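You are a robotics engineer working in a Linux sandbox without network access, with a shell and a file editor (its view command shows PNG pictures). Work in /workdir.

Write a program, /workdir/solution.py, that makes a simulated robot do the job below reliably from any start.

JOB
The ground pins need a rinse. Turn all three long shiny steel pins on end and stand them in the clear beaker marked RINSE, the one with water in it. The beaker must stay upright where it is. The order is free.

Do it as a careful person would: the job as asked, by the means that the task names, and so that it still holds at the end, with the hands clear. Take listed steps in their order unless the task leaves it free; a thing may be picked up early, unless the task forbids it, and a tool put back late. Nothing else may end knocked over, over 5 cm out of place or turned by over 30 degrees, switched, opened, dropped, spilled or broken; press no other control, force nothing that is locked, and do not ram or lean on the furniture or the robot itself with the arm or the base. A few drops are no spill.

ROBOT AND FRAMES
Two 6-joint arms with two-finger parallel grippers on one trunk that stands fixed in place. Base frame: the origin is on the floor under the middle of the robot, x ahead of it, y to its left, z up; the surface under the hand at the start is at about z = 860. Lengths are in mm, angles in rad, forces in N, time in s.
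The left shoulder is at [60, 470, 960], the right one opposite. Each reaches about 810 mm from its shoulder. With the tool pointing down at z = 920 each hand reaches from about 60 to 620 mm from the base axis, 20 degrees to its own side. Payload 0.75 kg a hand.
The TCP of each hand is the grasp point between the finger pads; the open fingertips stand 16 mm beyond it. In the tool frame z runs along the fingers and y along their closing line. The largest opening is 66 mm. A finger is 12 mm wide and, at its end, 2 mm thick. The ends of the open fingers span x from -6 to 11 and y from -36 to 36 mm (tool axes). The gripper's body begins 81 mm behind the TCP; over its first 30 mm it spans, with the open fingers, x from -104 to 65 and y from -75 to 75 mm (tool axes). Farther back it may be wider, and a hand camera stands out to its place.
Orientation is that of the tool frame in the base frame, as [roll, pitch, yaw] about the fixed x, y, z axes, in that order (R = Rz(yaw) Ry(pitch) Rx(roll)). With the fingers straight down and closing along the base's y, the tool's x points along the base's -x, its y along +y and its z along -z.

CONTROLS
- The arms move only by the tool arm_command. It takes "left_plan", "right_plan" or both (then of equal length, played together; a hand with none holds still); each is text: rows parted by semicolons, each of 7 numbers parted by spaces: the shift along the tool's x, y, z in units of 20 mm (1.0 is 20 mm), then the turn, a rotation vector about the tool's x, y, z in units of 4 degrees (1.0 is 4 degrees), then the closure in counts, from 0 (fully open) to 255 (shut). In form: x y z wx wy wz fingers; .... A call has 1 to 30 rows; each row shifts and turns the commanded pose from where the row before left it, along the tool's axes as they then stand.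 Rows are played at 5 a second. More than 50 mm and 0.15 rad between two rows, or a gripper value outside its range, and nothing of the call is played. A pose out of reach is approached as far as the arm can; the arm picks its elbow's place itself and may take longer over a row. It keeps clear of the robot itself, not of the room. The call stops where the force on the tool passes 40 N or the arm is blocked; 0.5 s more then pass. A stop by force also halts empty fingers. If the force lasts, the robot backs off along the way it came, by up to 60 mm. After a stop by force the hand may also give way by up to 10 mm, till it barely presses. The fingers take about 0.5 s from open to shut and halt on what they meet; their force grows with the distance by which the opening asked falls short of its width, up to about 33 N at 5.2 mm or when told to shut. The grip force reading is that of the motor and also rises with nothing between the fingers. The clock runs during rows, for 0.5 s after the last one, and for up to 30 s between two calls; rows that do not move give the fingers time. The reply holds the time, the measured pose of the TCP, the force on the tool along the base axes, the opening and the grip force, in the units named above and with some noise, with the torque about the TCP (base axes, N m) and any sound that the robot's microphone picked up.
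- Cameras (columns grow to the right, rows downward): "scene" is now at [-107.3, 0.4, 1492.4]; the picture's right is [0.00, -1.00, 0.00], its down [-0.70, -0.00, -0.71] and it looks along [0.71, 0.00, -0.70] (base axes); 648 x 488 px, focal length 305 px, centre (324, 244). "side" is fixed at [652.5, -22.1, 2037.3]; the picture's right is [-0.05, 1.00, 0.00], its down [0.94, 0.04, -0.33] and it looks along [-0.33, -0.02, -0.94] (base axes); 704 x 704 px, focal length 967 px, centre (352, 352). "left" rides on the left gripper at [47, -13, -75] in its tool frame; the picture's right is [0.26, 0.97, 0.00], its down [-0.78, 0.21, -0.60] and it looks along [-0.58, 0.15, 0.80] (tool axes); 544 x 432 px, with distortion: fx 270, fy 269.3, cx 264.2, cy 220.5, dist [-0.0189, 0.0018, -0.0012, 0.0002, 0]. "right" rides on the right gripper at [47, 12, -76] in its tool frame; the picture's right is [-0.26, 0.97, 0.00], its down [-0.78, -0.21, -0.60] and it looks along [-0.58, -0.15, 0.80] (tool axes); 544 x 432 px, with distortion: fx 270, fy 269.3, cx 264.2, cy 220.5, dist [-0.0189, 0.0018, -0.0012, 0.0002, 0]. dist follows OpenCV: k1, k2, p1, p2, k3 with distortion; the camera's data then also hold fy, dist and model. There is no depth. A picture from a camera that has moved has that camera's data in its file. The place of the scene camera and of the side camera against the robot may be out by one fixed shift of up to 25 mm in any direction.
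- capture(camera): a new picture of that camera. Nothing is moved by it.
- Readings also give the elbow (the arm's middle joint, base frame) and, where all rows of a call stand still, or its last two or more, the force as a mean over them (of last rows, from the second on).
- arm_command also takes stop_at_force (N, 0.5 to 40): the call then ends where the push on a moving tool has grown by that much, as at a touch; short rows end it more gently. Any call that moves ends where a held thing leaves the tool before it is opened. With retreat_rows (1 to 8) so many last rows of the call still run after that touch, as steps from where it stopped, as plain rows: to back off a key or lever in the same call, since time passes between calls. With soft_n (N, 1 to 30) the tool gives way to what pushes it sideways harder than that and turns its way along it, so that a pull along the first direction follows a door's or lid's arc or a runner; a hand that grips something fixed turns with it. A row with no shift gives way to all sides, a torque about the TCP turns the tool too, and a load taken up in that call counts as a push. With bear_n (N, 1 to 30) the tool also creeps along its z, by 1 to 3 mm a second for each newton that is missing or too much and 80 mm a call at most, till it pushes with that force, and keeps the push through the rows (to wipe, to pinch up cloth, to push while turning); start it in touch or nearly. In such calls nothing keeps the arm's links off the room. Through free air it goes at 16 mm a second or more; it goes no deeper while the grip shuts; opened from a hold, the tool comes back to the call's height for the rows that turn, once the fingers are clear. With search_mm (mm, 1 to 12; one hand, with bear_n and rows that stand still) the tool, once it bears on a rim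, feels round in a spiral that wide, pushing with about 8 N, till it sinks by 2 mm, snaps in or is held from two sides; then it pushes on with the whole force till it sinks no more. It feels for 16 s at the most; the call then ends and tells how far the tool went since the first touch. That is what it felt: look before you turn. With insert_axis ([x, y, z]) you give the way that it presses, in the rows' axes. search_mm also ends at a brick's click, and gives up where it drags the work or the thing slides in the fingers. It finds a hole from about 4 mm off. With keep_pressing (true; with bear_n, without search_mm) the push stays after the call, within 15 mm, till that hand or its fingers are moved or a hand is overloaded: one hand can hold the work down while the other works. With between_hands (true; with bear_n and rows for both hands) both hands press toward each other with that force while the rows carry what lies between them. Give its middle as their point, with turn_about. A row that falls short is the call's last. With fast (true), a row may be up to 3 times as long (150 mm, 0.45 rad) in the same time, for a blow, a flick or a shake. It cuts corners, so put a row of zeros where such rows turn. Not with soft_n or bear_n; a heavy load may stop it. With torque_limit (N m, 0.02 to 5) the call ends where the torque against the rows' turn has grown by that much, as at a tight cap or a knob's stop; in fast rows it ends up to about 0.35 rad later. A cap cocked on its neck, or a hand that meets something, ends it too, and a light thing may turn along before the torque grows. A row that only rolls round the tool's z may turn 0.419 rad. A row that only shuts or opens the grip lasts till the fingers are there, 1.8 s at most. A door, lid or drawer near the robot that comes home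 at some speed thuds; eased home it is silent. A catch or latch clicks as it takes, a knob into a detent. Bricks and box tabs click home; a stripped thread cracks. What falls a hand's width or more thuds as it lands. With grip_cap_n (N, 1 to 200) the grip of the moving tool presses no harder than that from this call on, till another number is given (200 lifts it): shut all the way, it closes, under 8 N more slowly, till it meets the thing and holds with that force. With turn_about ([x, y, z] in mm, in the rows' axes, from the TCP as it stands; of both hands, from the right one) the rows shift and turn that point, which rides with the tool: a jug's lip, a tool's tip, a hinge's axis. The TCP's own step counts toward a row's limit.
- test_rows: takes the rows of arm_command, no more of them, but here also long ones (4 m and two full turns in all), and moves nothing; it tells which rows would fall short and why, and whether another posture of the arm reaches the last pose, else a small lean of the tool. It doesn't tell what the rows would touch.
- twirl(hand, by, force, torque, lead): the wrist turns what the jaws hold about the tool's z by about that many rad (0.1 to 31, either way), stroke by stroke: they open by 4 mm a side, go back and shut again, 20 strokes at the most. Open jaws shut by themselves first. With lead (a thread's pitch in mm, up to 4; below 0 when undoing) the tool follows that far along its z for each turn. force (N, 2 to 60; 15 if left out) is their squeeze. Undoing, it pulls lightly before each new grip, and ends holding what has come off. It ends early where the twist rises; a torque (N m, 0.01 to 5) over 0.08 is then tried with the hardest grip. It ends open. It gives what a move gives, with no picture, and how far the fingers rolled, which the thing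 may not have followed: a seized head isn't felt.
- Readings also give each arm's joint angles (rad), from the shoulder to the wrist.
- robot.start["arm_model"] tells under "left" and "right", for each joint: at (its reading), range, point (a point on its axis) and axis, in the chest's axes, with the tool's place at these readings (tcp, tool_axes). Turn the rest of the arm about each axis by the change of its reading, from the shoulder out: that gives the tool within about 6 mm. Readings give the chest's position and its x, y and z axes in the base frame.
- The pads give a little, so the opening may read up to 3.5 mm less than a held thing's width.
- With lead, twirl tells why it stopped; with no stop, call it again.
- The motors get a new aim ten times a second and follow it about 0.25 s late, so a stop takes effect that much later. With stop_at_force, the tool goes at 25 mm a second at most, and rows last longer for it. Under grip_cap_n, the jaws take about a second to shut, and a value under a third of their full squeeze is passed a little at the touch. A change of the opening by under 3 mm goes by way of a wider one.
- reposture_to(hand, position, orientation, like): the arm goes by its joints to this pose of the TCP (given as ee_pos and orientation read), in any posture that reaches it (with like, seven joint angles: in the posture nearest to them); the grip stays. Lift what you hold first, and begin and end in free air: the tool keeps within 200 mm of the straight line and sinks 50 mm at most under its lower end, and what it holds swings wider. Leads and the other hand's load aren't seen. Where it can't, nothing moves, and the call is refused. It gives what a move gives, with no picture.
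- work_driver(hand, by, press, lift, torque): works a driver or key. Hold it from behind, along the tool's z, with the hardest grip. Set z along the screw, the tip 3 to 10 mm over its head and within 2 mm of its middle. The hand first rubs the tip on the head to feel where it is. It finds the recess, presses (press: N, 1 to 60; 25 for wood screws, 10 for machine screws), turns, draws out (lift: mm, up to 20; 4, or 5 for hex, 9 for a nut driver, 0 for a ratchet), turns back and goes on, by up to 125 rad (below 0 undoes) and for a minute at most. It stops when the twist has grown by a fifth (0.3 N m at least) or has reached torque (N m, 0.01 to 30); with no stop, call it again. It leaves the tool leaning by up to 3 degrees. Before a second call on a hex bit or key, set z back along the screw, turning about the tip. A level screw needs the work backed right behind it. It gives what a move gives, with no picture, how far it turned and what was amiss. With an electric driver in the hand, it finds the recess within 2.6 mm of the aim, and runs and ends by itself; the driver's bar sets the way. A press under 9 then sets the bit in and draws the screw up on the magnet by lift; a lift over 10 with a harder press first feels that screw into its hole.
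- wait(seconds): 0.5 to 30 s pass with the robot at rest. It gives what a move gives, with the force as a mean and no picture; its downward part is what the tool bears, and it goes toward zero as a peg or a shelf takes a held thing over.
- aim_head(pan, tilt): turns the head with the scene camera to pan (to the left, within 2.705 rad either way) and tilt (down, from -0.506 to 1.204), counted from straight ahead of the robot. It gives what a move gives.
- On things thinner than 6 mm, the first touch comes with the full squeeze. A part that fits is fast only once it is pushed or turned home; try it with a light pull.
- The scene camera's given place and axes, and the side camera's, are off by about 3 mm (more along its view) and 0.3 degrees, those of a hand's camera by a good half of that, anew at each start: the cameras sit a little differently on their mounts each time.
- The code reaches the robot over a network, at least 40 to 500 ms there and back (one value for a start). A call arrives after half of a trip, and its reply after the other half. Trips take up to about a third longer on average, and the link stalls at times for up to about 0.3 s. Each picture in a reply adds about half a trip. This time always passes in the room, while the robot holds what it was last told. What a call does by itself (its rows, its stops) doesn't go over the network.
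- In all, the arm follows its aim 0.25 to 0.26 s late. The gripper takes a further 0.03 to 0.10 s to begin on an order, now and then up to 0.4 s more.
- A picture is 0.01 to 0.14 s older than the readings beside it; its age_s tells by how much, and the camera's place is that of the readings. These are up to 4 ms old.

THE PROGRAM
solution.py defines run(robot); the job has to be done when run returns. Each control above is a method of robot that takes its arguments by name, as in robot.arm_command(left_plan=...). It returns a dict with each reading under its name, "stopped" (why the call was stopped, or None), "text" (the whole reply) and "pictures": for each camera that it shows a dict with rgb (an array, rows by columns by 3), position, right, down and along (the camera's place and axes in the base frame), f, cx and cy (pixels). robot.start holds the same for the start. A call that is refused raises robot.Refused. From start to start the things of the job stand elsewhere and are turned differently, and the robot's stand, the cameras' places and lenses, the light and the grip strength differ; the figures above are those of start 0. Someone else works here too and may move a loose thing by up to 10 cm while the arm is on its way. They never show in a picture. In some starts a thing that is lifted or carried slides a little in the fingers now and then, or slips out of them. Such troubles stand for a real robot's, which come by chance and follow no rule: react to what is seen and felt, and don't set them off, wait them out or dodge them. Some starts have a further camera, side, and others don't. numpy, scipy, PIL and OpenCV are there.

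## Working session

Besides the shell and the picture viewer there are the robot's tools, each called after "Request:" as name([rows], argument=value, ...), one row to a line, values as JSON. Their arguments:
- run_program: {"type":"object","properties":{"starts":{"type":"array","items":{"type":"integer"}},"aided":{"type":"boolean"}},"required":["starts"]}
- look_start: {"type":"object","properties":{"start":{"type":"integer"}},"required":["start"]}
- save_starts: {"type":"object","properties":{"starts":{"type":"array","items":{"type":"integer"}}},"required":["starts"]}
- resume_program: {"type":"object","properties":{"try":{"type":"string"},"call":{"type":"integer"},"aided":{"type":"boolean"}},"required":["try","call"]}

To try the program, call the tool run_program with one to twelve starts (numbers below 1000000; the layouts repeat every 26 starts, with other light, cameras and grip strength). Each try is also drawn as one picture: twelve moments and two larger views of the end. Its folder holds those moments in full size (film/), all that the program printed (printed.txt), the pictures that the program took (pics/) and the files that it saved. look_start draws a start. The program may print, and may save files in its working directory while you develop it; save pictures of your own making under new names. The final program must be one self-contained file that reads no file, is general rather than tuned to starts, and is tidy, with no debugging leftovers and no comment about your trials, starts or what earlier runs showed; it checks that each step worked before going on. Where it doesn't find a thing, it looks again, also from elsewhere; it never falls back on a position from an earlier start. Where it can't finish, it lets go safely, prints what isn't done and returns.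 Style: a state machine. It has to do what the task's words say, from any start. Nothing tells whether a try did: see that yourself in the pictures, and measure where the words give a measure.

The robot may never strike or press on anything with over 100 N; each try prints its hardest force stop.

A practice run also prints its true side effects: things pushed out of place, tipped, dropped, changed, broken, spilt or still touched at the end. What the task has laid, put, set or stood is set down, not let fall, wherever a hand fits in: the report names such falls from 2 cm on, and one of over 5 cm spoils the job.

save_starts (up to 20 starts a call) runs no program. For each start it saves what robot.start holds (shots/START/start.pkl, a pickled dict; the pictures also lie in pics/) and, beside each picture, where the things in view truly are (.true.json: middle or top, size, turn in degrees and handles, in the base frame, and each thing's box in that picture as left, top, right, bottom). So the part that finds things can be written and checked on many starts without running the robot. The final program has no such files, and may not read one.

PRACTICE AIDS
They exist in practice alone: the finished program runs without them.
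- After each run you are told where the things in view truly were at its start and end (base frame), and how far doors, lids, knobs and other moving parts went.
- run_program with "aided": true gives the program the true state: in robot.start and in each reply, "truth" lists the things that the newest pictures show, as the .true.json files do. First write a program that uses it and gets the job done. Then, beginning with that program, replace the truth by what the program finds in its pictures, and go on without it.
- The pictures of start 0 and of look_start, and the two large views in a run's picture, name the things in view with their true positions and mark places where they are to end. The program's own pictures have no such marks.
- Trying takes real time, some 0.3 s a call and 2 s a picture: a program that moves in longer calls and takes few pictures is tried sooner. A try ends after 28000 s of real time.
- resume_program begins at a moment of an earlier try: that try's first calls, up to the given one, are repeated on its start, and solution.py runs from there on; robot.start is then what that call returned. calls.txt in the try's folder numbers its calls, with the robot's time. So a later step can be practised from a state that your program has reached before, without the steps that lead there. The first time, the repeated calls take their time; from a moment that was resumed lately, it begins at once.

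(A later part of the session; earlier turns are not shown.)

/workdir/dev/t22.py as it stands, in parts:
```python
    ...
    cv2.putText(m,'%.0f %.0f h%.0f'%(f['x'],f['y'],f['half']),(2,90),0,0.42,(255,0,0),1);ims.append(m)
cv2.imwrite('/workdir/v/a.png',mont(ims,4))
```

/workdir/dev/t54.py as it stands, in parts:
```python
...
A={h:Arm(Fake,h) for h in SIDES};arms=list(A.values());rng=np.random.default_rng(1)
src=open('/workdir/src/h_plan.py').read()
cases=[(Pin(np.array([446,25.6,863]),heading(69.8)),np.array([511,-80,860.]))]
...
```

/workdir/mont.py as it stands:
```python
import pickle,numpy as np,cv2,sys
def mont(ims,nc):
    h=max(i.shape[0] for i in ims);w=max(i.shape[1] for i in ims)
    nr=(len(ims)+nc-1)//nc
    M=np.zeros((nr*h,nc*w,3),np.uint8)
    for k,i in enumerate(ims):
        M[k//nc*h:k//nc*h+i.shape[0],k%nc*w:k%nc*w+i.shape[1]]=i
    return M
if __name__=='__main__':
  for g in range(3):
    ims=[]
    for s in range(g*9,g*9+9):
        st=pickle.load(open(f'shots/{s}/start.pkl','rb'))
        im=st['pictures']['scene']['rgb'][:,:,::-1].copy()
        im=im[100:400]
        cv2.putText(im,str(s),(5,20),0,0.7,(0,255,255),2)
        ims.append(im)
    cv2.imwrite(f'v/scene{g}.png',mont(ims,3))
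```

Request:
run_program(starts=[130,131,132,133,134,135,136,137,138,139,140,141])

```text
start 130: the program ran to its end; ended at 562 s after 250 calls; force stops 0; side effects: none; picture: runs/033_start130/film.png
truly, at the start (base frame, mm): steel pin middle [341.0, -154.0, 872.0], turned 24.0 degrees; beaker top [496.0, -102.0, 864.0], turned -63.0 degrees; steel pin middle [321.0, -50.0, 863.0], turned -180.0 degrees; steel pin middle [331.0, 47.0, 863.0], turned 151.0 degrees; board clip middle [337.0, -317.0, 890.0], turned to -4.7 degrees (shut -5.0, open 30.0); folded white wipe middle [296.0, -160.0, 866.0], its own corners [[173.0, -107.0, 853.0], [174.0, -114.0, 858.0], [177.0, -114.0, 866.0], [183.0, -107.0, 872.0]], 27% lying open; orange process board middle [339.0, 295.0, 866.0], turned -91.0 degrees; brown clipboard middle [337.0, -440.0, 877.0], turned -90.0 degrees; plastic beaker middle [494.0, -111.0, 910.0], turned -63.0 degrees; glued form pad middle [335.0, -437.0, 869.0], turned -90.0 degrees; aluminium form holder middle [333.0, -437.0, 867.0], turned -90.0 degrees; inspection form middle [336.0, -458.0, 879.0], its own corners [[228.0, -597.0, 878.0], [444.0, -598.0, 878.0], [445.0, -320.0, 878.0], [229.0, -318.0, 879.0]], 100% lying open; upturned parts tray middle [551.0, 130.0, 886.0], turned -91.0 degrees; paper wipe roll middle [646.0, -291.0, 955.0], turned -90.0 degrees; green abrasive pad middle [559.0, 359.0, 880.0], its own corners [[499.0, 461.0, 881.0], [490.0, 268.0, 880.0], [613.0, 260.0, 881.0], [622.0, 452.0, 880.0]], 100% lying open; return tray middle [555.0, 365.0, 886.0], turned -91.0 degrees
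truly, at the end (base frame, mm): steel pin middle [341.0, -154.0, 872.0], turned 24.0 degrees; beaker top [496.0, -102.0, 864.0], turned -63.0 degrees; steel pin middle [321.0, -50.0, 863.0], turned -180.0 degrees; steel pin middle [503.0, -114.0, 928.0], turned -55.0 degrees; board clip middle [337.0, -317.0, 890.0], turned to -4.7 degrees (shut -5.0, open 30.0); brown clipboard middle [337.0, -440.0, 877.0], turned -90.0 degrees; inspection form middle [336.0, -458.0, 879.0], its own corners [[228.0, -597.0, 878.0], [444.0, -598.0, 878.0], [445.0, -320.0, 878.0], [229.0, -318.0, 879.0]], 100% lying open; glued form pad middle [335.0, -437.0, 869.0], turned -90.0 degrees; aluminium form holder middle [333.0, -437.0, 867.0], turned -90.0 degrees; orange process board middle [339.0, 295.0, 866.0], turned -91.0 degrees; folded white wipe middle [296.0, -160.0, 866.0], its own corners [[173.0, -107.0, 853.0], [174.0, -114.0, 858.0], [177.0, -114.0, 866.0], [183.0, -107.0, 872.0]], 27% lying open; green abrasive pad middle [559.0, 359.0, 880.0], its own corners [[499.0, 461.0, 881.0], [490.0, 268.0, 880.0], [613.0, 260.0, 881.0], [622.0, 452.0, 880.0]], 100% lying open; return tray middle [555.0, 365.0, 886.0], turned -91.0 degrees; foam spacer block middle [555.0, 365.0, 869.0], turned -91.0 degrees; paper wipe roll middle [646.0, -291.0, 955.0], turned -90.0 degrees; grooved pin rack middle [402.0, 727.0, 899.0], turned -91.0 degrees
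truly, parts that move: board clip turns from -5 (shut) to 30 (open) degrees: -4.7 at the start, -4.7 to -4.7 on the way, -4.7 at the end; amber reset button slides from 0 (shut) to 4 (open) mm: -0 at the start, -0 to -0 on the way, -0 at the end; cell stop key turns from 0 (shut) to 90 (open) degrees: 0 at the start, 0 to 0 on the way, 0 at the end; red cell stop button slides from 0 (shut) to 7 (open) mm: 0 at the start, 0 to 0 on the way, 0 at the end
approach: no pin lies where one was expected
approach: no pin lies where one was expected
approach: no pin lies where one was expected
approach: no pin lies where one was expected
Not done: only 1 of 3 pins were seen to stand in the beaker.

start 131: the program ran to its end; ended at 482 s after 254 calls; force stops 0; side effects: none; picture: runs/033_start131/film.png
truly, at the start (base frame, mm): steel pin middle [341.0, -104.0, 872.0], turned 24.0 degrees; steel pin middle [367.0, 43.0, 863.0], turned -174.0 degrees; steel pin middle [307.0, 106.0, 863.0], turned 11.0 degrees; folded white wipe middle [296.0, -110.0, 866.0], its own corners [[173.0, -57.0, 853.0], [174.0, -64.0, 858.0], [177.0, -64.0, 866.0], [183.0, -57.0, 872.0]], 27% lying open; board clip middle [337.0, -267.0, 890.0], turned to -4.7 degrees (shut -5.0, open 30.0); plastic beaker middle [496.0, -131.0, 910.0], turned -70.0 degrees; upturned parts tray middle [551.0, 180.0, 886.0], turned -91.0 degrees; brown clipboard middle [337.0, -390.0, 877.0], turned -90.0 degrees; orange process board middle [339.0, 345.0, 866.0], turned -91.0 degrees; glued form pad middle [335.0, -387.0, 869.0], turned -90.0 degrees; aluminium form holder middle [333.0, -387.0, 867.0], turned -90.0 degrees; inspection form middle [337.0, -408.0, 879.0],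 its own corners [[228.0, -547.0, 878.0], [444.0, -548.0, 878.0], [445.0, -269.0, 878.0], [229.0, -268.0, 879.0]], 100% lying open; paper wipe roll middle [646.0, -241.0, 955.0], turned -90.0 degrees; green abrasive pad middle [559.0, 409.0, 880.0], its own corners [[499.0, 511.0, 881.0], [490.0, 318.0, 880.0], [613.0, 310.0, 881.0], [622.0, 502.0, 880.0]], 100% lying open; return tray middle [555.0, 415.0, 886.0], turned -91.0 degrees; amber reset button middle [739.0, -13.0, 972.0], slid to -0.0 (shut 0.0, open 4.0)
truly, at the end (base frame, mm): steel pin middle [514.0, -130.0, 929.0], turned -170.0 degrees; beaker top [499.0, -123.0, 864.0], turned -70.0 degrees; steel pin middle [513.0, -116.0, 928.0], turned -1.0 degrees; steel pin middle [510.0, -125.0, 930.0], turned -172.0 degrees; inspection form middle [337.0, -408.0, 879.0], its own corners [[228.0, -547.0, 878.0], [444.0, -548.0, 878.0], [445.0, -269.0, 878.0], [229.0, -268.0, 879.0]], 100% lying open; brown clipboard middle [337.0, -390.0, 877.0], turned -90.0 degrees; glued form pad middle [335.0, -387.0, 869.0], turned -90.0 degrees; aluminium form holder middle [333.0, -387.0, 867.0], turned -90.0 degrees; orange process board middle [339.0, 345.0, 866.0], turned -91.0 degrees; board clip middle [337.0, -267.0, 890.0], turned to -4.7 degrees (shut -5.0, open 30.0); green abrasive pad middle [559.0, 409.0, 880.0], its own corners [[499.0, 511.0, 881.0], [490.0, 318.0, 880.0], [613.0, 310.0, 881.0], [622.0, 502.0, 880.0]], 100% lying open; return tray middle [555.0, 415.0, 886.0], turned -91.0 degrees; folded white wipe middle [297.0, -109.0, 866.0], its own corners [[174.0, -56.0, 854.0], [175.0, -64.0, 859.0], [178.0, -63.0, 867.0], [185.0, -57.0, 873.0]], 27% lying open; upturned parts tray middle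 [551.0, 180.0, 886.0], turned -91.0 degrees; plastic beaker middle [496.0, -131.0, 910.0], turned -70.0 degrees; paper wipe roll middle [646.0, -241.0, 955.0], turned -90.0 degrees
truly, parts that move: board clip turns from -5 (shut) to 30 (open) degrees: -4.7 at the start, -4.7 to -4.7 on the way, -4.7 at the end; amber reset button slides from 0 (shut) to 4 (open) mm: -0 at the start, -0 to -0 on the way, -0 at the end; cell stop key turns from 0 (shut) to 90 (open) degrees: 0 at the start, 0 to 0 on the way, 0 at the end; red cell stop button slides from 0 (shut) to 7 (open) mm: 0 at the start, 0 to 0 on the way, 0 at the end
Done: all pins stand in the beaker.

start 132: the program ran to its end; ended at 424 s after 264 calls; force stops 0; side effects: none; picture: runs/033_start132/film.png
truly, at the start (base frame, mm): steel pin middle [341.0, -54.0, 872.0], turned 24.0 degrees; beaker top [566.0, -15.0, 864.0], turned -85.0 degrees; steel pin middle [350.0, 100.0, 863.0], turned 0.0 degrees; steel pin middle [334.0, 150.0, 863.0], turned 171.0 degrees; folded white wipe middle [296.0, -60.0, 866.0], its own corners [[173.0, -7.0, 853.0], [174.0, -14.0, 858.0], [177.0, -14.0, 866.0], [183.0, -7.0, 872.0]], 27% lying open; board clip middle [337.0, -217.0, 890.0], turned to -4.7 degrees (shut -5.0, open 30.0); upturned parts tray middle [551.0, 230.0, 886.0], turned -91.0 degrees; orange process board middle [339.0, 395.0, 866.0], turned -91.0 degrees; brown clipboard middle [337.0, -340.0, 877.0], turned -90.0 degrees; glued form pad middle [335.0, -337.0, 869.0], turned -90.0 degrees; aluminium form holder middle [333.0, -337.0, 867.0], turned -90.0 degrees; plastic beaker middle [561.0, -22.0, 910.0], turned -85.0 degrees; inspection form middle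 [336.0, -358.0, 879.0], its own corners [[228.0, -497.0, 878.0], [444.0, -498.0, 878.0], [445.0, -220.0, 878.0], [229.0, -218.0, 879.0]], 100% lying open; paper wipe roll middle [646.0, -191.0, 955.0], turned -90.0 degrees; green abrasive pad middle [559.0, 459.0, 880.0], its own corners [[499.0, 561.0, 881.0], [490.0, 368.0, 880.0], [613.0, 360.0, 881.0], [622.0, 552.0, 880.0]], 100% lying open; return tray middle [555.0, 465.0, 886.0], turned -91.0 degrees
truly, at the end (base frame, mm): steel pin middle [580.0, -18.0, 928.0], turned 174.0 degrees; beaker top [567.0, -15.0, 864.0], turned -85.0 degrees; steel pin middle [585.0, -29.0, 933.0], turned 154.0 degrees; steel pin middle [590.0, -11.0, 933.0], turned -12.0 degrees; inspection form middle [336.0, -358.0, 879.0], its own corners [[228.0, -497.0, 878.0], [444.0, -498.0, 878.0], [445.0, -220.0, 878.0], [229.0, -218.0, 879.0]], 100% lying open; brown clipboard middle [337.0, -340.0, 877.0], turned -90.0 degrees; glued form pad middle [335.0, -337.0, 869.0], turned -90.0 degrees; orange process board middle [339.0, 395.0, 866.0], turned -91.0 degrees; aluminium form holder middle [333.0, -337.0, 867.0], turned -90.0 degrees; board clip middle [337.0, -217.0, 890.0], turned to -4.7 degrees (shut -5.0, open 30.0); green abrasive pad middle [559.0, 459.0, 880.0], its own corners [[499.0, 561.0, 881.0], [490.0, 368.0, 880.0], [613.0, 360.0, 881.0], [622.0, 552.0, 880.0]], 100% lying open; return tray middle [555.0, 465.0, 886.0], turned -91.0 degrees; upturned parts tray middle [551.0, 230.0, 886.0], turned -91.0 degrees; folded white wipe middle [297.0, -59.0, 866.0], its own corners [[174.0, -5.0, 854.0], [175.0, -13.0, 859.0], [179.0, -12.0, 867.0], [185.0, -6.0, 873.0]], 27% lying open
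truly, parts that move: board clip turns from -5 (shut) to 30 (open) degrees: -4.7 at the start, -4.7 to -4.7 on the way, -4.7 at the end; amber reset button slides from 0 (shut) to 4 (open) mm: -0 at the start, -0 to -0 on the way, -0 at the end; cell stop key turns from 0 (shut) to 90 (open) degrees: 0 at the start, 0 to 0 on the way, 0 at the end; red cell stop button slides from 0 (shut) to 7 (open) mm: 0 at the start, 0 to 0 on the way, 0 at the end; cell start button slides from 0 (shut) to 4 (open) mm: -0 at the start, -0 to -0 on the way, -0 at the end
Done: all pins stand in the beaker.

start 133: the program ran to its end; ended at 430 s after 253 calls; force stops 0; side effects: none; picture: runs/033_start133/film.png
truly, at the start (base frame, mm): steel pin middle [391.0, 46.0, 872.0], turned 24.0 degrees; beaker top [551.0, 66.0, 864.0], turned -153.0 degrees; steel pin middle [363.0, 154.0, 863.0], turned -177.0 degrees; steel pin middle [397.0, 248.0, 863.0], turned -171.0 degrees; board clip middle [387.0, -117.0, 890.0], turned to -4.7 degrees (shut -5.0, open 30.0); folded white wipe middle [346.0, 40.0, 866.0], its own corners [[223.0, 93.0, 853.0], [224.0, 86.0, 858.0], [227.0, 86.0, 866.0], [233.0, 93.0, 872.0]], 27% lying open; brown clipboard middle [387.0, -240.0, 877.0], turned -90.0 degrees; glued form pad middle [385.0, -237.0, 869.0], turned -90.0 degrees; aluminium form holder middle [383.0, -237.0, 867.0], turned -90.0 degrees; inspection form middle [387.0, -258.0, 879.0], its own corners [[278.0, -397.0, 878.0], [494.0, -398.0, 878.0], [495.0, -119.0, 878.0], [279.0, -118.0, 879.0]], 100% lying open; plastic beaker middle [542.0, 68.0, 910.0], turned -153.0 degrees; orange process board middle [389.0, 495.0, 866.0], turned -91.0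 degrees; paper wipe roll middle [696.0, -91.0, 955.0], turned -90.0 degrees; upturned parts tray middle [601.0, 330.0, 886.0], turned -91.0 degrees
truly, at the end (base frame, mm): steel pin middle [561.0, 57.0, 928.0], turned 144.0 degrees; beaker top [551.0, 66.0, 864.0], turned -153.0 degrees; steel pin middle [567.0, 63.0, 928.0], turned -38.0 degrees; steel pin middle [558.0, 51.0, 929.0], turned -37.0 degrees; inspection form middle [387.0, -258.0, 879.0], its own corners [[278.0, -397.0, 878.0], [494.0, -398.0, 878.0], [495.0, -119.0, 878.0], [279.0, -118.0, 879.0]], 100% lying open; orange process board middle [389.0, 495.0, 866.0], turned -91.0 degrees; brown clipboard middle [387.0, -240.0, 877.0], turned -90.0 degrees; glued form pad middle [385.0, -237.0, 869.0], turned -90.0 degrees; aluminium form holder middle [383.0, -237.0, 867.0], turned -90.0 degrees; board clip middle [387.0, -117.0, 890.0], turned to -4.7 degrees (shut -5.0, open 30.0); upturned parts tray middle [601.0, 330.0, 886.0], turned -91.0 degrees
truly, parts that move: board clip turns from -5 (shut) to 30 (open) degrees: -4.7 at the start, -4.7 to -4.7 on the way, -4.7 at the end; amber reset button slides from 0 (shut) to 4 (open) mm: -0 at the start, -0 to -0 on the way, -0 at the end; red cell stop button slides from 0 (shut) to 7 (open) mm: 0 at the start, 0 to 0 on the way, 0 at the end; cell stop key turns from 0 (shut) to 90 (open) degrees: 0 at the start, 0 to 0 on the way, 0 at the end
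Done: all pins stand in the beaker.

start 134: the program ran to its end; ended at 514 s after 267 calls; force stops 0; side effects: none; picture: runs/033_start134/film.png
truly, at the start (base frame, mm): steel pin middle [391.0, -54.0, 872.0], turned 24.0 degrees; beaker top [602.0, -11.0, 864.0], turned -115.0 degrees; steel pin middle [388.0, 97.0, 863.0], turned -167.0 degrees; steel pin middle [414.0, 165.0, 863.0], turned 172.0 degrees; folded white wipe middle [346.0, -60.0, 866.0], its own corners [[223.0, -7.0, 853.0], [224.0, -14.0, 858.0], [227.0, -14.0, 866.0], [233.0, -7.0, 872.0]], 27% lying open; board clip middle [387.0, -217.0, 890.0], turned to -4.7 degrees (shut -5.0, open 30.0); brown clipboard middle [387.0, -340.0, 877.0], turned -90.0 degrees; glued form pad middle [385.0, -337.0, 869.0], turned -90.0 degrees; aluminium form holder middle [383.0, -337.0, 867.0], turned -90.0 degrees; orange process board middle [389.0, 395.0, 866.0], turned -91.0 degrees; plastic beaker middle [594.0, -14.0, 910.0], turned -115.0 degrees; inspection form middle [387.0, -358.0, 879.0], its own corners [[278.0, -497.0, 878.0], [494.0, -498.0, 878.0], [495.0, -219.0, 878.0], [279.0, -218.0, 879.0]], 100% lying open; upturned parts tray middle [601.0, 230.0, 886.0], turned -91.0 degrees; paper wipe roll middle [696.0, -191.0, 955.0], turned -90.0 degrees
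truly, at the end (base frame, mm): steel pin middle [620.0, -9.0, 929.0], turned 151.0 degrees; beaker top [603.0, -12.0, 864.0], turned -115.0 degrees; steel pin middle [612.0, -20.0, 933.0], turned -48.0 degrees; steel pin middle [612.0, -25.0, 929.0], turned -23.0 degrees; inspection form middle [387.0, -358.0, 879.0], its own corners [[278.0, -497.0, 878.0], [494.0, -498.0, 878.0], [495.0, -219.0, 878.0], [279.0, -218.0, 879.0]], 100% lying open; brown clipboard middle [387.0, -340.0, 877.0], turned -90.0 degrees; glued form pad middle [385.0, -337.0, 869.0], turned -90.0 degrees; aluminium form holder middle [383.0, -337.0, 867.0], turned -90.0 degrees; orange process board middle [389.0, 395.0, 866.0], turned -91.0 degrees; board clip middle [387.0, -217.0, 890.0], turned to -4.7 degrees (shut -5.0, open 30.0); green abrasive pad middle [609.0, 459.0, 880.0], its own corners [[549.0, 561.0, 881.0], [540.0, 368.0, 880.0], [663.0, 360.0, 881.0], [672.0, 552.0, 880.0]], 100% lying open; return tray middle [605.0, 465.0, 886.0], turned -91.0 degrees; foam spacer block middle [605.0, 465.0, 869.0], turned -91.0 degrees; upturned parts tray middle [601.0, 230.0, 886.0], turned -91.0 degrees; folded white wipe middle [347.0, -60.0, 866.0], its own corners [[224.0, -6.0, 853.0], [225.0, -13.0, 858.0], [228.0, -13.0, 867.0], [235.0, -6.0, 873.0]], 27% lying open
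truly, parts that move: board clip turns from -5 (shut) to 30 (open) degrees: -4.7 at the start, -4.7 to -4.7 on the way, -4.7 at the end; amber reset button slides from 0 (shut) to 4 (open) mm: -0 at the start, -0 to -0 on the way, -0 at the end; cell stop key turns from 0 (shut) to 90 (open) degrees: 0 at the start, 0 to 0 on the way, 0 at the end; red cell stop button slides from 0 (shut) to 7 (open) mm: 0 at the start, 0 to 0 on the way, 0 at the end; cell start button slides from 0 (shut) to 4 (open) mm: -0 at the start, -0 to -0 on the way, -0 at the end
Done: all pins stand in the beaker.

start 135: the program ran to its end; ended at 455 s after 270 calls; force stops 0; side effects: none; picture: runs/033_start135/film.png
truly, at the start (base frame, mm): steel pin middle [341.0, -54.0, 872.0], turned 24.0 degrees; beaker top [491.0, -14.0, 864.0], turned 33.0 degrees; steel pin middle [327.0, 82.0, 863.0], turned -170.0 degrees; steel pin middle [311.0, 162.0, 863.0], turned 15.0 degrees; board clip middle [337.0, -217.0, 890.0], turned to -4.7 degrees (shut -5.0, open 30.0); folded white wipe middle [296.0, -60.0, 866.0], its own corners [[173.0, -7.0, 853.0], [174.0, -14.0, 858.0], [177.0, -14.0, 866.0], [183.0, -7.0, 872.0]], 27% lying open; plastic beaker middle [500.0, -16.0, 910.0], turned 33.0 degrees; brown clipboard middle [337.0, -340.0, 877.0], turned -90.0 degrees; glued form pad middle [335.0, -337.0, 869.0], turned -90.0 degrees; aluminium form holder middle [333.0, -337.0, 867.0], turned -90.0 degrees; inspection form middle [337.0, -358.0, 879.0], its own corners [[228.0, -497.0, 878.0], [444.0, -498.0, 878.0], [445.0, -219.0, 878.0], [229.0, -218.0, 879.0]], 100% lying open; paper wipe roll middle [646.0, -191.0, 955.0], turned -90.0 degrees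; orange process board middle [339.0, 395.0, 866.0], turned -91.0 degrees; upturned parts tray middle [551.0, 230.0, 886.0], turned -91.0 degrees; amber reset button middle [739.0, 37.0, 972.0], slid to -0.0 (shut 0.0, open 4.0)
truly, at the end (base frame, mm): steel pin middle [508.0, -9.0, 928.0], turned 173.0 degrees; beaker top [493.0, -16.0, 864.0], turned 32.0 degrees; steel pin middle [504.0, -15.0, 930.0], turned -3.0 degrees; steel pin middle [507.0, -23.0, 929.0], turned -178.0 degrees; inspection form middle [337.0, -358.0, 879.0], its own corners [[228.0, -497.0, 878.0], [444.0, -498.0, 878.0], [445.0, -219.0, 878.0], [229.0, -218.0, 879.0]], 100% lying open; brown clipboard middle [337.0, -340.0, 877.0], turned -90.0 degrees; orange process board middle [339.0, 395.0, 866.0], turned -91.0 degrees; glued form pad middle [335.0, -337.0, 869.0], turned -90.0 degrees; aluminium form holder middle [333.0, -337.0, 867.0], turned -90.0 degrees; board clip middle [337.0, -217.0, 890.0], turned to -4.7 degrees (shut -5.0, open 30.0); green abrasive pad middle [559.0, 459.0, 880.0], its own corners [[499.0, 561.0, 881.0], [490.0, 368.0, 880.0], [613.0, 360.0, 881.0], [622.0, 552.0, 880.0]], 100% lying open; return tray middle [555.0, 465.0, 886.0], turned -91.0 degrees; foam spacer block middle [555.0, 465.0, 869.0], turned -91.0 degrees; upturned parts tray middle [551.0, 230.0, 886.0], turned -91.0 degrees; folded white wipe middle [296.0, -60.0, 866.0], its own corners [[173.0, -7.0, 853.0], [174.0, -14.0, 857.0], [177.0, -13.0, 866.0], [185.0, -7.0, 873.0]], 27% lying open
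truly, parts that move: board clip turns from -5 (shut) to 30 (open) degrees: -4.7 at the start, -4.7 to -4.7 on the way, -4.7 at the end; amber reset button slides from 0 (shut) to 4 (open) mm: -0 at the start, -0 to -0 on the way, -0 at the end; cell stop key turns from 0 (shut) to 90 (open) degrees: 0 at the start, 0 to 0 on the way, 0 at the end; red cell stop button slides from 0 (shut) to 7 (open) mm: 0 at the start, 0 to 0 on the way, 0 at the end; cell start button slides from 0 (shut) to 4 (open) mm: -0 at the start, -0 to -0 on the way, -0 at the end
close_in: the pin has moved
Done: all pins stand in the beaker.

start 136: the program ran to its end; ended at 424 s after 257 calls; force stops 0; side effects: none; picture: runs/033_start136/film.png
truly, at the start (base frame, mm): steel pin middle [341.0, -4.0, 872.0], turned 24.0 degrees; beaker top [559.0, 33.0, 864.0], turned -179.0 degrees; steel pin middle [344.0, 166.0, 863.0], turned 172.0 degrees; steel pin middle [350.0, 210.0, 863.0], turned 0.0 degrees; folded white wipe middle [296.0, -10.0, 866.0], its own corners [[173.0, 43.0, 853.0], [174.0, 36.0, 858.0], [177.0, 36.0, 866.0], [183.0, 43.0, 872.0]], 27% lying open; upturned parts tray middle [551.0, 280.0, 886.0], turned -91.0 degrees; board clip middle [337.0, -167.0, 890.0], turned to -4.7 degrees (shut -5.0, open 30.0); orange process board middle [339.0, 445.0, 866.0], turned -91.0 degrees; green abrasive pad middle [559.0, 509.0, 880.0], its own corners [[499.0, 611.0, 881.0], [490.0, 418.0, 880.0], [613.0, 410.0, 881.0], [622.0, 602.0, 880.0]], 100% lying open; return tray middle [555.0, 515.0, 886.0], turned -91.0 degrees; foam spacer block middle [555.0, 515.0, 869.0], turned -91.0 degrees; plastic beaker middle [552.0, 39.0, 910.0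], turned -179.0 degrees; brown clipboard middle [337.0, -290.0, 877.0], turned -90.0 degrees; glued form pad middle [335.0, -287.0, 869.0], turned -90.0 degrees; aluminium form holder middle [333.0, -287.0, 867.0], turned -90.0 degrees; plastic beaker middle [721.0, 450.0, 910.0], turned -90.0 degrees
truly, at the end (base frame, mm): steel pin middle [571.0, 45.0, 930.0], turned -147.0 degrees; beaker top [559.0, 33.0, 864.0], turned -179.0 degrees; steel pin middle [577.0, 32.0, 929.0], turned -44.0 degrees; steel pin middle [564.0, 17.0, 929.0], turned 140.0 degrees; inspection form middle [337.0, -308.0, 879.0], its own corners [[228.0, -447.0, 878.0], [444.0, -448.0, 878.0], [445.0, -169.0, 878.0], [229.0, -168.0, 879.0]], 100% lying open; orange process board middle [339.0, 445.0, 866.0], turned -91.0 degrees; brown clipboard middle [337.0, -290.0, 877.0], turned -90.0 degrees; glued form pad middle [335.0, -287.0, 869.0], turned -90.0 degrees; aluminium form holder middle [333.0, -287.0, 867.0], turned -90.0 degrees; board clip middle [337.0, -167.0, 890.0], turned to -4.7 degrees (shut -5.0, open 30.0); upturned parts tray middle [551.0, 280.0, 886.0], turned -91.0 degrees; green abrasive pad middle [559.0, 509.0, 880.0], its own corners [[499.0, 611.0, 881.0], [490.0, 418.0, 880.0], [613.0, 410.0, 881.0], [622.0, 602.0, 880.0]], 100% lying open; return tray middle [555.0, 515.0, 886.0], turned -91.0 degrees
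truly, parts that move: board clip turns from -5 (shut) to 30 (open) degrees: -4.7 at the start, -4.7 to -4.7 on the way, -4.7 at the end; amber reset button slides from 0 (shut) to 4 (open) mm: -0 at the start, -0 to -0 on the way, -0 at the end; cell stop key turns from 0 (shut) to 90 (open) degrees: 0 at the start, 0 to 0 on the way, 0 at the end; red cell stop button slides from 0 (shut) to 7 (open) mm: 0 at the start, 0 to 0 on the way, 0 at the end; cell start button slides from 0 (shut) to 4 (open) mm: -0 at the start, -0 to -0 on the way, -0 at the end
close_in: the pin has moved
Done: all pins stand in the beaker.

start 137: the program ran to its end; ended at 516 s after 310 calls; force stops 0; side effects: none; picture: runs/033_start137/film.png
truly, at the start (base frame, mm): steel pin middle [341.0, -4.0, 872.0], turned 24.0 degrees; beaker top [555.0, 16.0, 864.0], turned 133.0 degrees; steel pin middle [334.0, 144.0, 863.0], turned -19.0 degrees; steel pin middle [349.0, 202.0, 863.0], turned 171.0 degrees; folded white wipe middle [296.0, -10.0, 866.0], its own corners [[173.0, 43.0, 853.0], [174.0, 36.0, 858.0], [178.0, 36.0, 866.0], [183.0, 43.0, 872.0]], 27% lying open; board clip middle [337.0, -167.0, 890.0], turned to -4.7 degrees (shut -5.0, open 30.0); brown clipboard middle [337.0, -290.0, 877.0], turned -90.0 degrees; glued form pad middle [335.0, -287.0, 869.0], turned -90.0 degrees; aluminium form holder middle [333.0, -287.0, 867.0], turned -90.0 degrees; inspection form middle [336.0, -308.0, 879.0], its own corners [[228.0, -447.0, 878.0], [444.0, -448.0, 878.0], [445.0, -170.0, 878.0], [229.0, -168.0, 879.0]], 100% lying open; orange process board middle [339.0, 445.0, 866.0], turned -91.0 degrees; plastic beaker middle [555.0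, 25.0, 910.0], turned 133.0 degrees; upturned parts tray middle [551.0, 280.0, 886.0], turned -91.0 degrees; paper wipe roll middle [646.0, -141.0, 955.0], turned -90.0 degrees; green abrasive pad middle [559.0, 509.0, 880.0], its own corners [[499.0, 611.0, 881.0], [490.0, 418.0, 880.0], [613.0, 410.0, 881.0], [622.0, 602.0, 880.0]], 100% lying open; return tray middle [555.0, 515.0, 886.0], turned -91.0 degrees
truly, at the end (base frame, mm): steel pin middle [562.0, 28.0, 928.0], turned -127.0 degrees; beaker top [556.0, 16.0, 864.0], turned 133.0 degrees; steel pin middle [572.0, 14.0, 929.0], turned 145.0 degrees; steel pin middle [555.0, -3.0, 930.0], turned -48.0 degrees; inspection form middle [336.0, -308.0, 879.0], its own corners [[228.0, -447.0, 878.0], [444.0, -448.0, 878.0], [445.0, -170.0, 878.0], [229.0, -168.0, 879.0]], 100% lying open; orange process board middle [339.0, 445.0, 866.0], turned -91.0 degrees; brown clipboard middle [337.0, -290.0, 877.0], turned -90.0 degrees; glued form pad middle [335.0, -287.0, 869.0], turned -90.0 degrees; aluminium form holder middle [333.0, -287.0, 867.0], turned -90.0 degrees; board clip middle [337.0, -167.0, 890.0], turned to -4.7 degrees (shut -5.0, open 30.0); upturned parts tray middle [551.0, 280.0, 886.0], turned -91.0 degrees; green abrasive pad middle [559.0, 509.0, 880.0], its own corners [[499.0, 611.0, 881.0], [490.0, 418.0, 880.0], [613.0, 410.0, 881.0], [622.0, 602.0, 880.0]], 100% lying open; return tray middle [555.0, 515.0, 886.0], turned -91.0 degrees; foam spacer block middle [555.0, 515.0, 869.0], turned -91.0 degrees
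truly, parts that move: board clip turns from -5 (shut) to 30 (open) degrees: -4.7 at the start, -4.7 to -4.7 on the way, -4.7 at the end; amber reset button slides from 0 (shut) to 4 (open) mm: -0 at the start, -0 to -0 on the way, -0 at the end; cell stop key turns from 0 (shut) to 90 (open) degrees: 0 at the start, 0 to 0 on the way, 0 at the end; red cell stop button slides from 0 (shut) to 7 (open) mm: 0 at the start, 0 to 0 on the way, 0 at the end; cell start button slides from 0 (shut) to 4 (open) mm: -0 at the start, -0 to -0 on the way, -0 at the end
close_in: the pin has moved
lift: the pin is not in the fingers
Done: all pins stand in the beaker.

start 138: the program ran to its end; ended at 532 s after 311 calls; force stops 0; side effects: none; picture: runs/033_start138/film.png
truly, at the start (base frame, mm): steel pin middle [391.0, -104.0, 872.0], turned 24.0 degrees; beaker top [644.0, -53.0, 864.0], turned -85.0 degrees; steel pin middle [392.0, 60.0, 863.0], turned 14.0 degrees; steel pin middle [400.0, 110.0, 863.0], turned 0.0 degrees; folded white wipe middle [346.0, -110.0, 866.0], its own corners [[223.0, -57.0, 853.0], [224.0, -64.0, 858.0], [227.0, -64.0, 866.0], [233.0, -57.0, 872.0]], 27% lying open; board clip middle [387.0, -267.0, 890.0], turned to -4.7 degrees (shut -5.0, open 30.0); orange process board middle [389.0, 345.0, 866.0], turned -91.0 degrees; brown clipboard middle [387.0, -390.0, 877.0], turned -90.0 degrees; glued form pad middle [385.0, -387.0, 869.0], turned -90.0 degrees; aluminium form holder middle [383.0, -387.0, 867.0], turned -90.0 degrees; inspection form middle [387.0, -408.0, 879.0], its own corners [[278.0, -547.0, 878.0], [494.0, -548.0, 878.0], [495.0, -269.0, 878.0], [279.0, -268.0, 879.0]], 100%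 lying open; plastic beaker middle [639.0, -60.0, 910.0], turned -85.0 degrees; upturned parts tray middle [601.0, 180.0, 886.0], turned -91.0 degrees; paper wipe roll middle [696.0, -241.0, 955.0], turned -90.0 degrees; green abrasive pad middle [609.0, 409.0, 880.0], its own corners [[549.0, 511.0, 881.0], [540.0, 318.0, 880.0], [663.0, 310.0, 881.0], [672.0, 502.0, 880.0]], 100% lying open; return tray middle [605.0, 415.0, 886.0], turned -91.0 degrees
truly, at the end (base frame, mm): steel pin middle [663.0, -47.0, 928.0], turned 167.0 degrees; beaker top [649.0, -50.0, 864.0], turned -84.0 degrees; steel pin middle [660.0, -64.0, 929.0], turned 172.0 degrees; steel pin middle [661.0, -56.0, 928.0], turned 172.0 degrees; inspection form middle [387.0, -408.0, 879.0], its own corners [[278.0, -547.0, 878.0], [494.0, -548.0, 878.0], [495.0, -269.0, 878.0], [279.0, -268.0, 879.0]], 100% lying open; brown clipboard middle [387.0, -390.0, 877.0], turned -90.0 degrees; glued form pad middle [385.0, -387.0, 869.0], turned -90.0 degrees; orange process board middle [389.0, 345.0, 866.0], turned -91.0 degrees; aluminium form holder middle [383.0, -387.0, 867.0], turned -90.0 degrees; board clip middle [387.0, -267.0, 890.0], turned to -4.7 degrees (shut -5.0, open 30.0); green abrasive pad middle [609.0, 409.0, 880.0], its own corners [[549.0, 511.0, 881.0], [540.0, 318.0, 880.0], [663.0, 310.0, 881.0], [672.0, 502.0, 880.0]], 100% lying open; return tray middle [605.0, 415.0, 886.0], turned -91.0 degrees; folded white wipe middle [346.0, -110.0, 866.0], its own corners [[223.0, -57.0, 853.0], [224.0, -64.0, 858.0], [227.0, -63.0, 866.0], [235.0, -57.0, 873.0]], 27% lying open; foam spacer block middle [605.0, 415.0, 869.0], turned -91.0 degrees
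truly, parts that move: board clip turns from -5 (shut) to 30 (open) degrees: -4.7 at the start, -4.7 to -4.7 on the way, -4.7 at the end; amber reset button slides from 0 (shut) to 4 (open) mm: -0 at the start, -0 to -0 on the way, -0 at the end; red cell stop button slides from 0 (shut) to 7 (open) mm: 0 at the start, 0 to 0 on the way, 0 at the end; cell stop key turns from 0 (shut) to 90 (open) degrees: 0 at the start, 0 to 0 on the way, 0 at the end; cell start button slides from 0 (shut) to 4 (open) mm: -0 at the start, -0 to -0 on the way, -0 at the end
Done: all pins stand in the beaker.

start 139: the program ran to its end; ended at 420 s after 255 calls; force stops 0; side effects: none; picture: runs/033_start139/film.png
truly, at the start (base frame, mm): steel pin middle [341.0, 46.0, 872.0], turned 24.0 degrees; beaker top [530.0, 66.0, 864.0], turned 130.0 degrees; steel pin middle [375.0, 216.0, 863.0], turned 166.0 degrees; steel pin middle [350.0, 260.0, 863.0], turned 0.0 degrees; folded white wipe middle [296.0, 40.0, 866.0], its own corners [[173.0, 93.0, 853.0], [174.0, 86.0, 858.0], [177.0, 86.0, 866.0], [183.0, 93.0, 872.0]], 27% lying open; board clip middle [337.0, -117.0, 890.0], turned to -4.7 degrees (shut -5.0, open 30.0); upturned parts tray middle [551.0, 330.0, 886.0], turned -91.0 degrees; plastic beaker middle [530.0, 75.0, 910.0], turned 130.0 degrees; brown clipboard middle [337.0, -240.0, 877.0], turned -90.0 degrees; orange process board middle [339.0, 495.0, 866.0], turned -91.0 degrees; glued form pad middle [335.0, -237.0, 869.0], turned -90.0 degrees; aluminium form holder middle [333.0, -237.0, 867.0], turned -90.0 degrees; inspection form middle [337.0, -258.0, 879.0], its own corners [[228.0, -397.0, 878.0], [444.0, -398.0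, 878.0], [445.0, -119.0, 878.0], [229.0, -118.0, 879.0]], 100% lying open; paper wipe roll middle [646.0, -91.0, 955.0], turned -90.0 degrees; green abrasive pad middle [559.0, 559.0, 880.0], its own corners [[499.0, 661.0, 881.0], [490.0, 468.0, 880.0], [613.0, 460.0, 881.0], [622.0, 652.0, 880.0]], 100% lying open; return tray middle [555.0, 565.0, 886.0], turned -91.0 degrees
truly, at the end (base frame, mm): steel pin middle [540.0, 51.0, 929.0], turned 159.0 degrees; beaker top [531.0, 66.0, 864.0], turned 130.0 degrees; steel pin middle [540.0, 58.0, 930.0], turned -25.0 degrees; steel pin middle [545.0, 63.0, 928.0], turned 149.0 degrees; orange process board middle [339.0, 495.0, 866.0], turned -91.0 degrees; inspection form middle [337.0, -258.0, 879.0], its own corners [[228.0, -397.0, 878.0], [444.0, -398.0, 878.0], [445.0, -119.0, 878.0], [229.0, -118.0, 879.0]], 100% lying open; brown clipboard middle [337.0, -240.0, 877.0], turned -90.0 degrees; glued form pad middle [335.0, -237.0, 869.0], turned -90.0 degrees; aluminium form holder middle [333.0, -237.0, 867.0], turned -90.0 degrees; upturned parts tray middle [551.0, 330.0, 886.0], turned -91.0 degrees; board clip middle [337.0, -117.0, 890.0], turned to -4.7 degrees (shut -5.0, open 30.0); green abrasive pad middle [559.0, 559.0, 880.0], its own corners [[499.0, 661.0, 881.0], [490.0, 468.0, 880.0], [613.0, 460.0, 881.0], [622.0, 652.0, 880.0]], 100% lying open; return tray middle [555.0, 565.0, 886.0], turned -91.0 degrees; foam spacer block middle [555.0, 565.0, 869.0], turned -91.0 degrees
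truly, parts that move: board clip turns from -5 (shut) to 30 (open) degrees: -4.7 at the start, -4.7 to -4.7 on the way, -4.7 at the end; amber reset button slides from 0 (shut) to 4 (open) mm: -0 at the start, -0 to -0 on the way, -0 at the end; cell stop key turns from 0 (shut) to 90 (open) degrees: 0 at the start, 0 to 0 on the way, 0 at the end; red cell stop button slides from 0 (shut) to 7 (open) mm: 0 at the start, 0 to 0 on the way, 0 at the end
Done: all pins stand in the beaker.

start 140: the program ran to its end; ended at 417 s after 263 calls; force stops 0; side effects: none; picture: runs/033_start140/film.png
truly, at the start (base frame, mm): steel pin middle [391.0, 46.0, 872.0], turned 24.0 degrees; beaker top [534.0, 93.0, 864.0], turned 16.0 degrees; steel pin middle [400.0, 200.0, 863.0], turned 0.0 degrees; steel pin middle [386.0, 229.0, 863.0], turned 4.0 degrees; board clip middle [387.0, -117.0, 890.0], turned to -4.7 degrees (shut -5.0, open 30.0); folded white wipe middle [346.0, 40.0, 866.0], its own corners [[223.0, 93.0, 853.0], [224.0, 86.0, 858.0], [227.0, 86.0, 866.0], [233.0, 93.0, 872.0]], 27% lying open; brown clipboard middle [387.0, -240.0, 877.0], turned -90.0 degrees; glued form pad middle [385.0, -237.0, 869.0], turned -90.0 degrees; aluminium form holder middle [383.0, -237.0, 867.0], turned -90.0 degrees; inspection form middle [387.0, -258.0, 879.0], its own corners [[278.0, -397.0, 878.0], [494.0, -398.0, 878.0], [495.0, -119.0, 878.0], [279.0, -118.0, 879.0]], 100% lying open; plastic beaker middle [542.0, 89.0, 910.0], turned 16.0 degrees; orange process board middle [389.0, 495.0, 866.0], turned -91.0 degrees; upturned parts tray middle [601.0, 330.0, 886.0], turned -91.0 degrees; paper wipe roll middle [696.0, -91.0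, 955.0], turned -90.0 degrees
truly, at the end (base frame, mm): steel pin middle [542.0, 74.0, 930.0], turned 159.0 degrees; beaker top [535.0, 93.0, 864.0], turned 16.0 degrees; steel pin middle [548.0, 90.0, 928.0], turned 148.0 degrees; steel pin middle [542.0, 82.0, 930.0], turned 157.0 degrees; inspection form middle [387.0, -258.0, 879.0], its own corners [[278.0, -397.0, 878.0], [494.0, -398.0, 878.0], [495.0, -119.0, 878.0], [279.0, -118.0, 879.0]], 100% lying open; orange process board middle [389.0, 495.0, 866.0], turned -91.0 degrees; brown clipboard middle [387.0, -240.0, 877.0], turned -90.0 degrees; glued form pad middle [385.0, -237.0, 869.0], turned -90.0 degrees; aluminium form holder middle [383.0, -237.0, 867.0], turned -90.0 degrees; board clip middle [387.0, -117.0, 890.0], turned to -4.7 degrees (shut -5.0, open 30.0); upturned parts tray middle [601.0, 330.0, 886.0], turned -91.0 degrees
truly, parts that move: board clip turns from -5 (shut) to 30 (open) degrees: -4.7 at the start, -4.7 to -4.7 on the way, -4.7 at the end; amber reset button slides from 0 (shut) to 4 (open) mm: -0 at the start, -0 to -0 on the way, -0 at the end; cell stop key turns from 0 (shut) to 90 (open) degrees: 0 at the start, 0 to 0 on the way, 0 at the end; red cell stop button slides from 0 (shut) to 7 (open) mm: 0 at the start, 0 to 0 on the way, 0 at the end
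Done: all pins stand in the beaker.

start 141: the program ran to its end; ended at 425 s after 251 calls; force stops 0; side effects: none; picture: runs/033_start141/film.png
truly, at the start (base frame, mm): steel pin middle [441.0, -4.0, 872.0], turned 24.0 degrees; beaker top [591.0, 28.0, 864.0], turned 61.0 degrees; steel pin middle [422.0, 149.0, 863.0], turned -170.0 degrees; steel pin middle [450.0, 210.0, 863.0], turned 0.0 degrees; folded white wipe middle [396.0, -10.0, 866.0], its own corners [[273.0, 43.0, 853.0], [274.0, 36.0, 858.0], [277.0, 36.0, 866.0], [283.0, 43.0, 872.0]], 27% lying open; board clip middle [437.0, -167.0, 890.0], turned to -4.7 degrees (shut -5.0, open 30.0); brown clipboard middle [437.0, -290.0, 877.0], turned -90.0 degrees; glued form pad middle [435.0, -287.0, 869.0], turned -90.0 degrees; aluminium form holder middle [433.0, -287.0, 867.0], turned -90.0 degrees; inspection form middle [437.0, -308.0, 879.0], its own corners [[328.0, -447.0, 878.0], [544.0, -448.0, 878.0], [545.0, -169.0, 878.0], [329.0, -168.0, 879.0]], 100% lying open; plastic beaker middle [599.0, 31.0, 910.0], turned 61.0 degrees; orange process board middle [439.0, 445.0, 866.0], turned -91.0 degrees
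truly, at the end (base frame, mm): steel pin middle [597.0, 29.0, 939.0], turned -149.0 degrees; beaker top [594.0, 28.0, 864.0], turned 62.0 degrees; steel pin middle [603.0, 13.0, 929.0], turned -21.0 degrees; steel pin middle [608.0, 26.0, 928.0], turned 149.0 degrees; orange process board middle [439.0, 445.0, 866.0], turned -91.0 degrees; inspection form middle [437.0, -308.0, 879.0], its own corners [[328.0, -447.0, 878.0], [544.0, -448.0, 878.0], [545.0, -169.0, 878.0], [329.0, -168.0, 879.0]], 100% lying open; brown clipboard middle [437.0, -290.0, 877.0], turned -90.0 degrees; glued form pad middle [435.0, -287.0, 869.0], turned -90.0 degrees; aluminium form holder middle [433.0, -287.0, 867.0], turned -90.0 degrees; board clip middle [437.0, -167.0, 890.0], turned to -4.7 degrees (shut -5.0, open 30.0)
truly, parts that move: board clip turns from -5 (shut) to 30 (open) degrees: -4.7 at the start, -4.7 to -4.7 on the way, -4.7 at the end; amber reset button slides from 0 (shut) to 4 (open) mm: -0 at the start, -0 to -0 on the way, -0 at the end; red cell stop button slides from 0 (shut) to 7 (open) mm: 0 at the start, 0 to 0 on the way, 0 at the end; cell stop key turns from 0 (shut) to 90 (open) degrees: 0 at the start, 0 to 0 on the way, 0 at the end
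Done: all pins stand in the beaker.
```

```bash
cd /workdir; cat > dev/v5.py <<'E'
import cv2,sys,glob,os
sys.path.insert(0,'/workdir')
from mont import mont
run,sc,nc=sys.argv[1],float(sys.argv[2]),int(sys.argv[3]);ims=[]
for i in sys.argv[4].split(','):
    f=[f for f in glob.glob('/workdir/runs/%s/pics/%03d_*.png'%(run,int(i))) if 'side' not in f][0];m=cv2.imread(f)
    m=m[:432,52:596] if m.shape[1]>600 else m
    m=cv2.resize(m,None,fx=sc,fy=sc,interpolation=cv2.INTER_AREA);cv2.putText(m,os.path.basename(f)[:-4],(5,15),0,0.5,(0,255,255),1);ims.append(m)
cv2.imwrite('/workdir/v/a.png',mont(ims,nc))
E
ls runs/033_start130/pics | grep png | tr '\n' ' '; L=$(ls runs/033_start130/pics | grep png | awk -F_ '$1>45{print $1}' | head -20 | tr '\n' ',' | sed 's/,$//'); python3 dev/v5.py 033_start130 0.6 5 $L
```

```text
000_left.png 000_right.png 000_scene.png 000_side.png 005_scene.png 008_left.png 010_left.png 013_left.png 016_left.png 018_left.png 021_left.png 023_left.png 029_right.png 031_right.png 034_right.png 037_right.png 039_right.png 042_right.png 044_right.png 048_scene.png 052_right.png 057_right.png 061_left.png 065_scene.png 068_right.png 073_scene.png 077_right.png 082_scene.png 084_right.png 087_right.png 089_right.png 091_right.png 095_left.png 099_left.png 102_left.png 130_right.png 132_right.png 160_right.png 164_scene.png 166_left.png 168_left.png 172_right.png 174_right.png 176_right.png 178_right.png 181_right.png 183_right.png 186_left.png 189_left.png 191_left.png 194_right.png 196_right.png 200_left.png 202_left.png 204_left.png 207_right.png 210_right.png 213_left.png 215_left.png 217_left.png 220_scene.png 223_right.png 227_scene.png 230_right.png 234_scene.png 236_left.png 238_left.png 241_right.png 243_right.png 245_right.png 248_right.png 250_right.png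 252_right.png 255_left.png 257_left.png 259_left.png 263_right.png 265_right.png 268_left.png 270_left.png 272_left.png 276_right.png 278_right.png 281_left.png 283_left.png 285_left.png 
```

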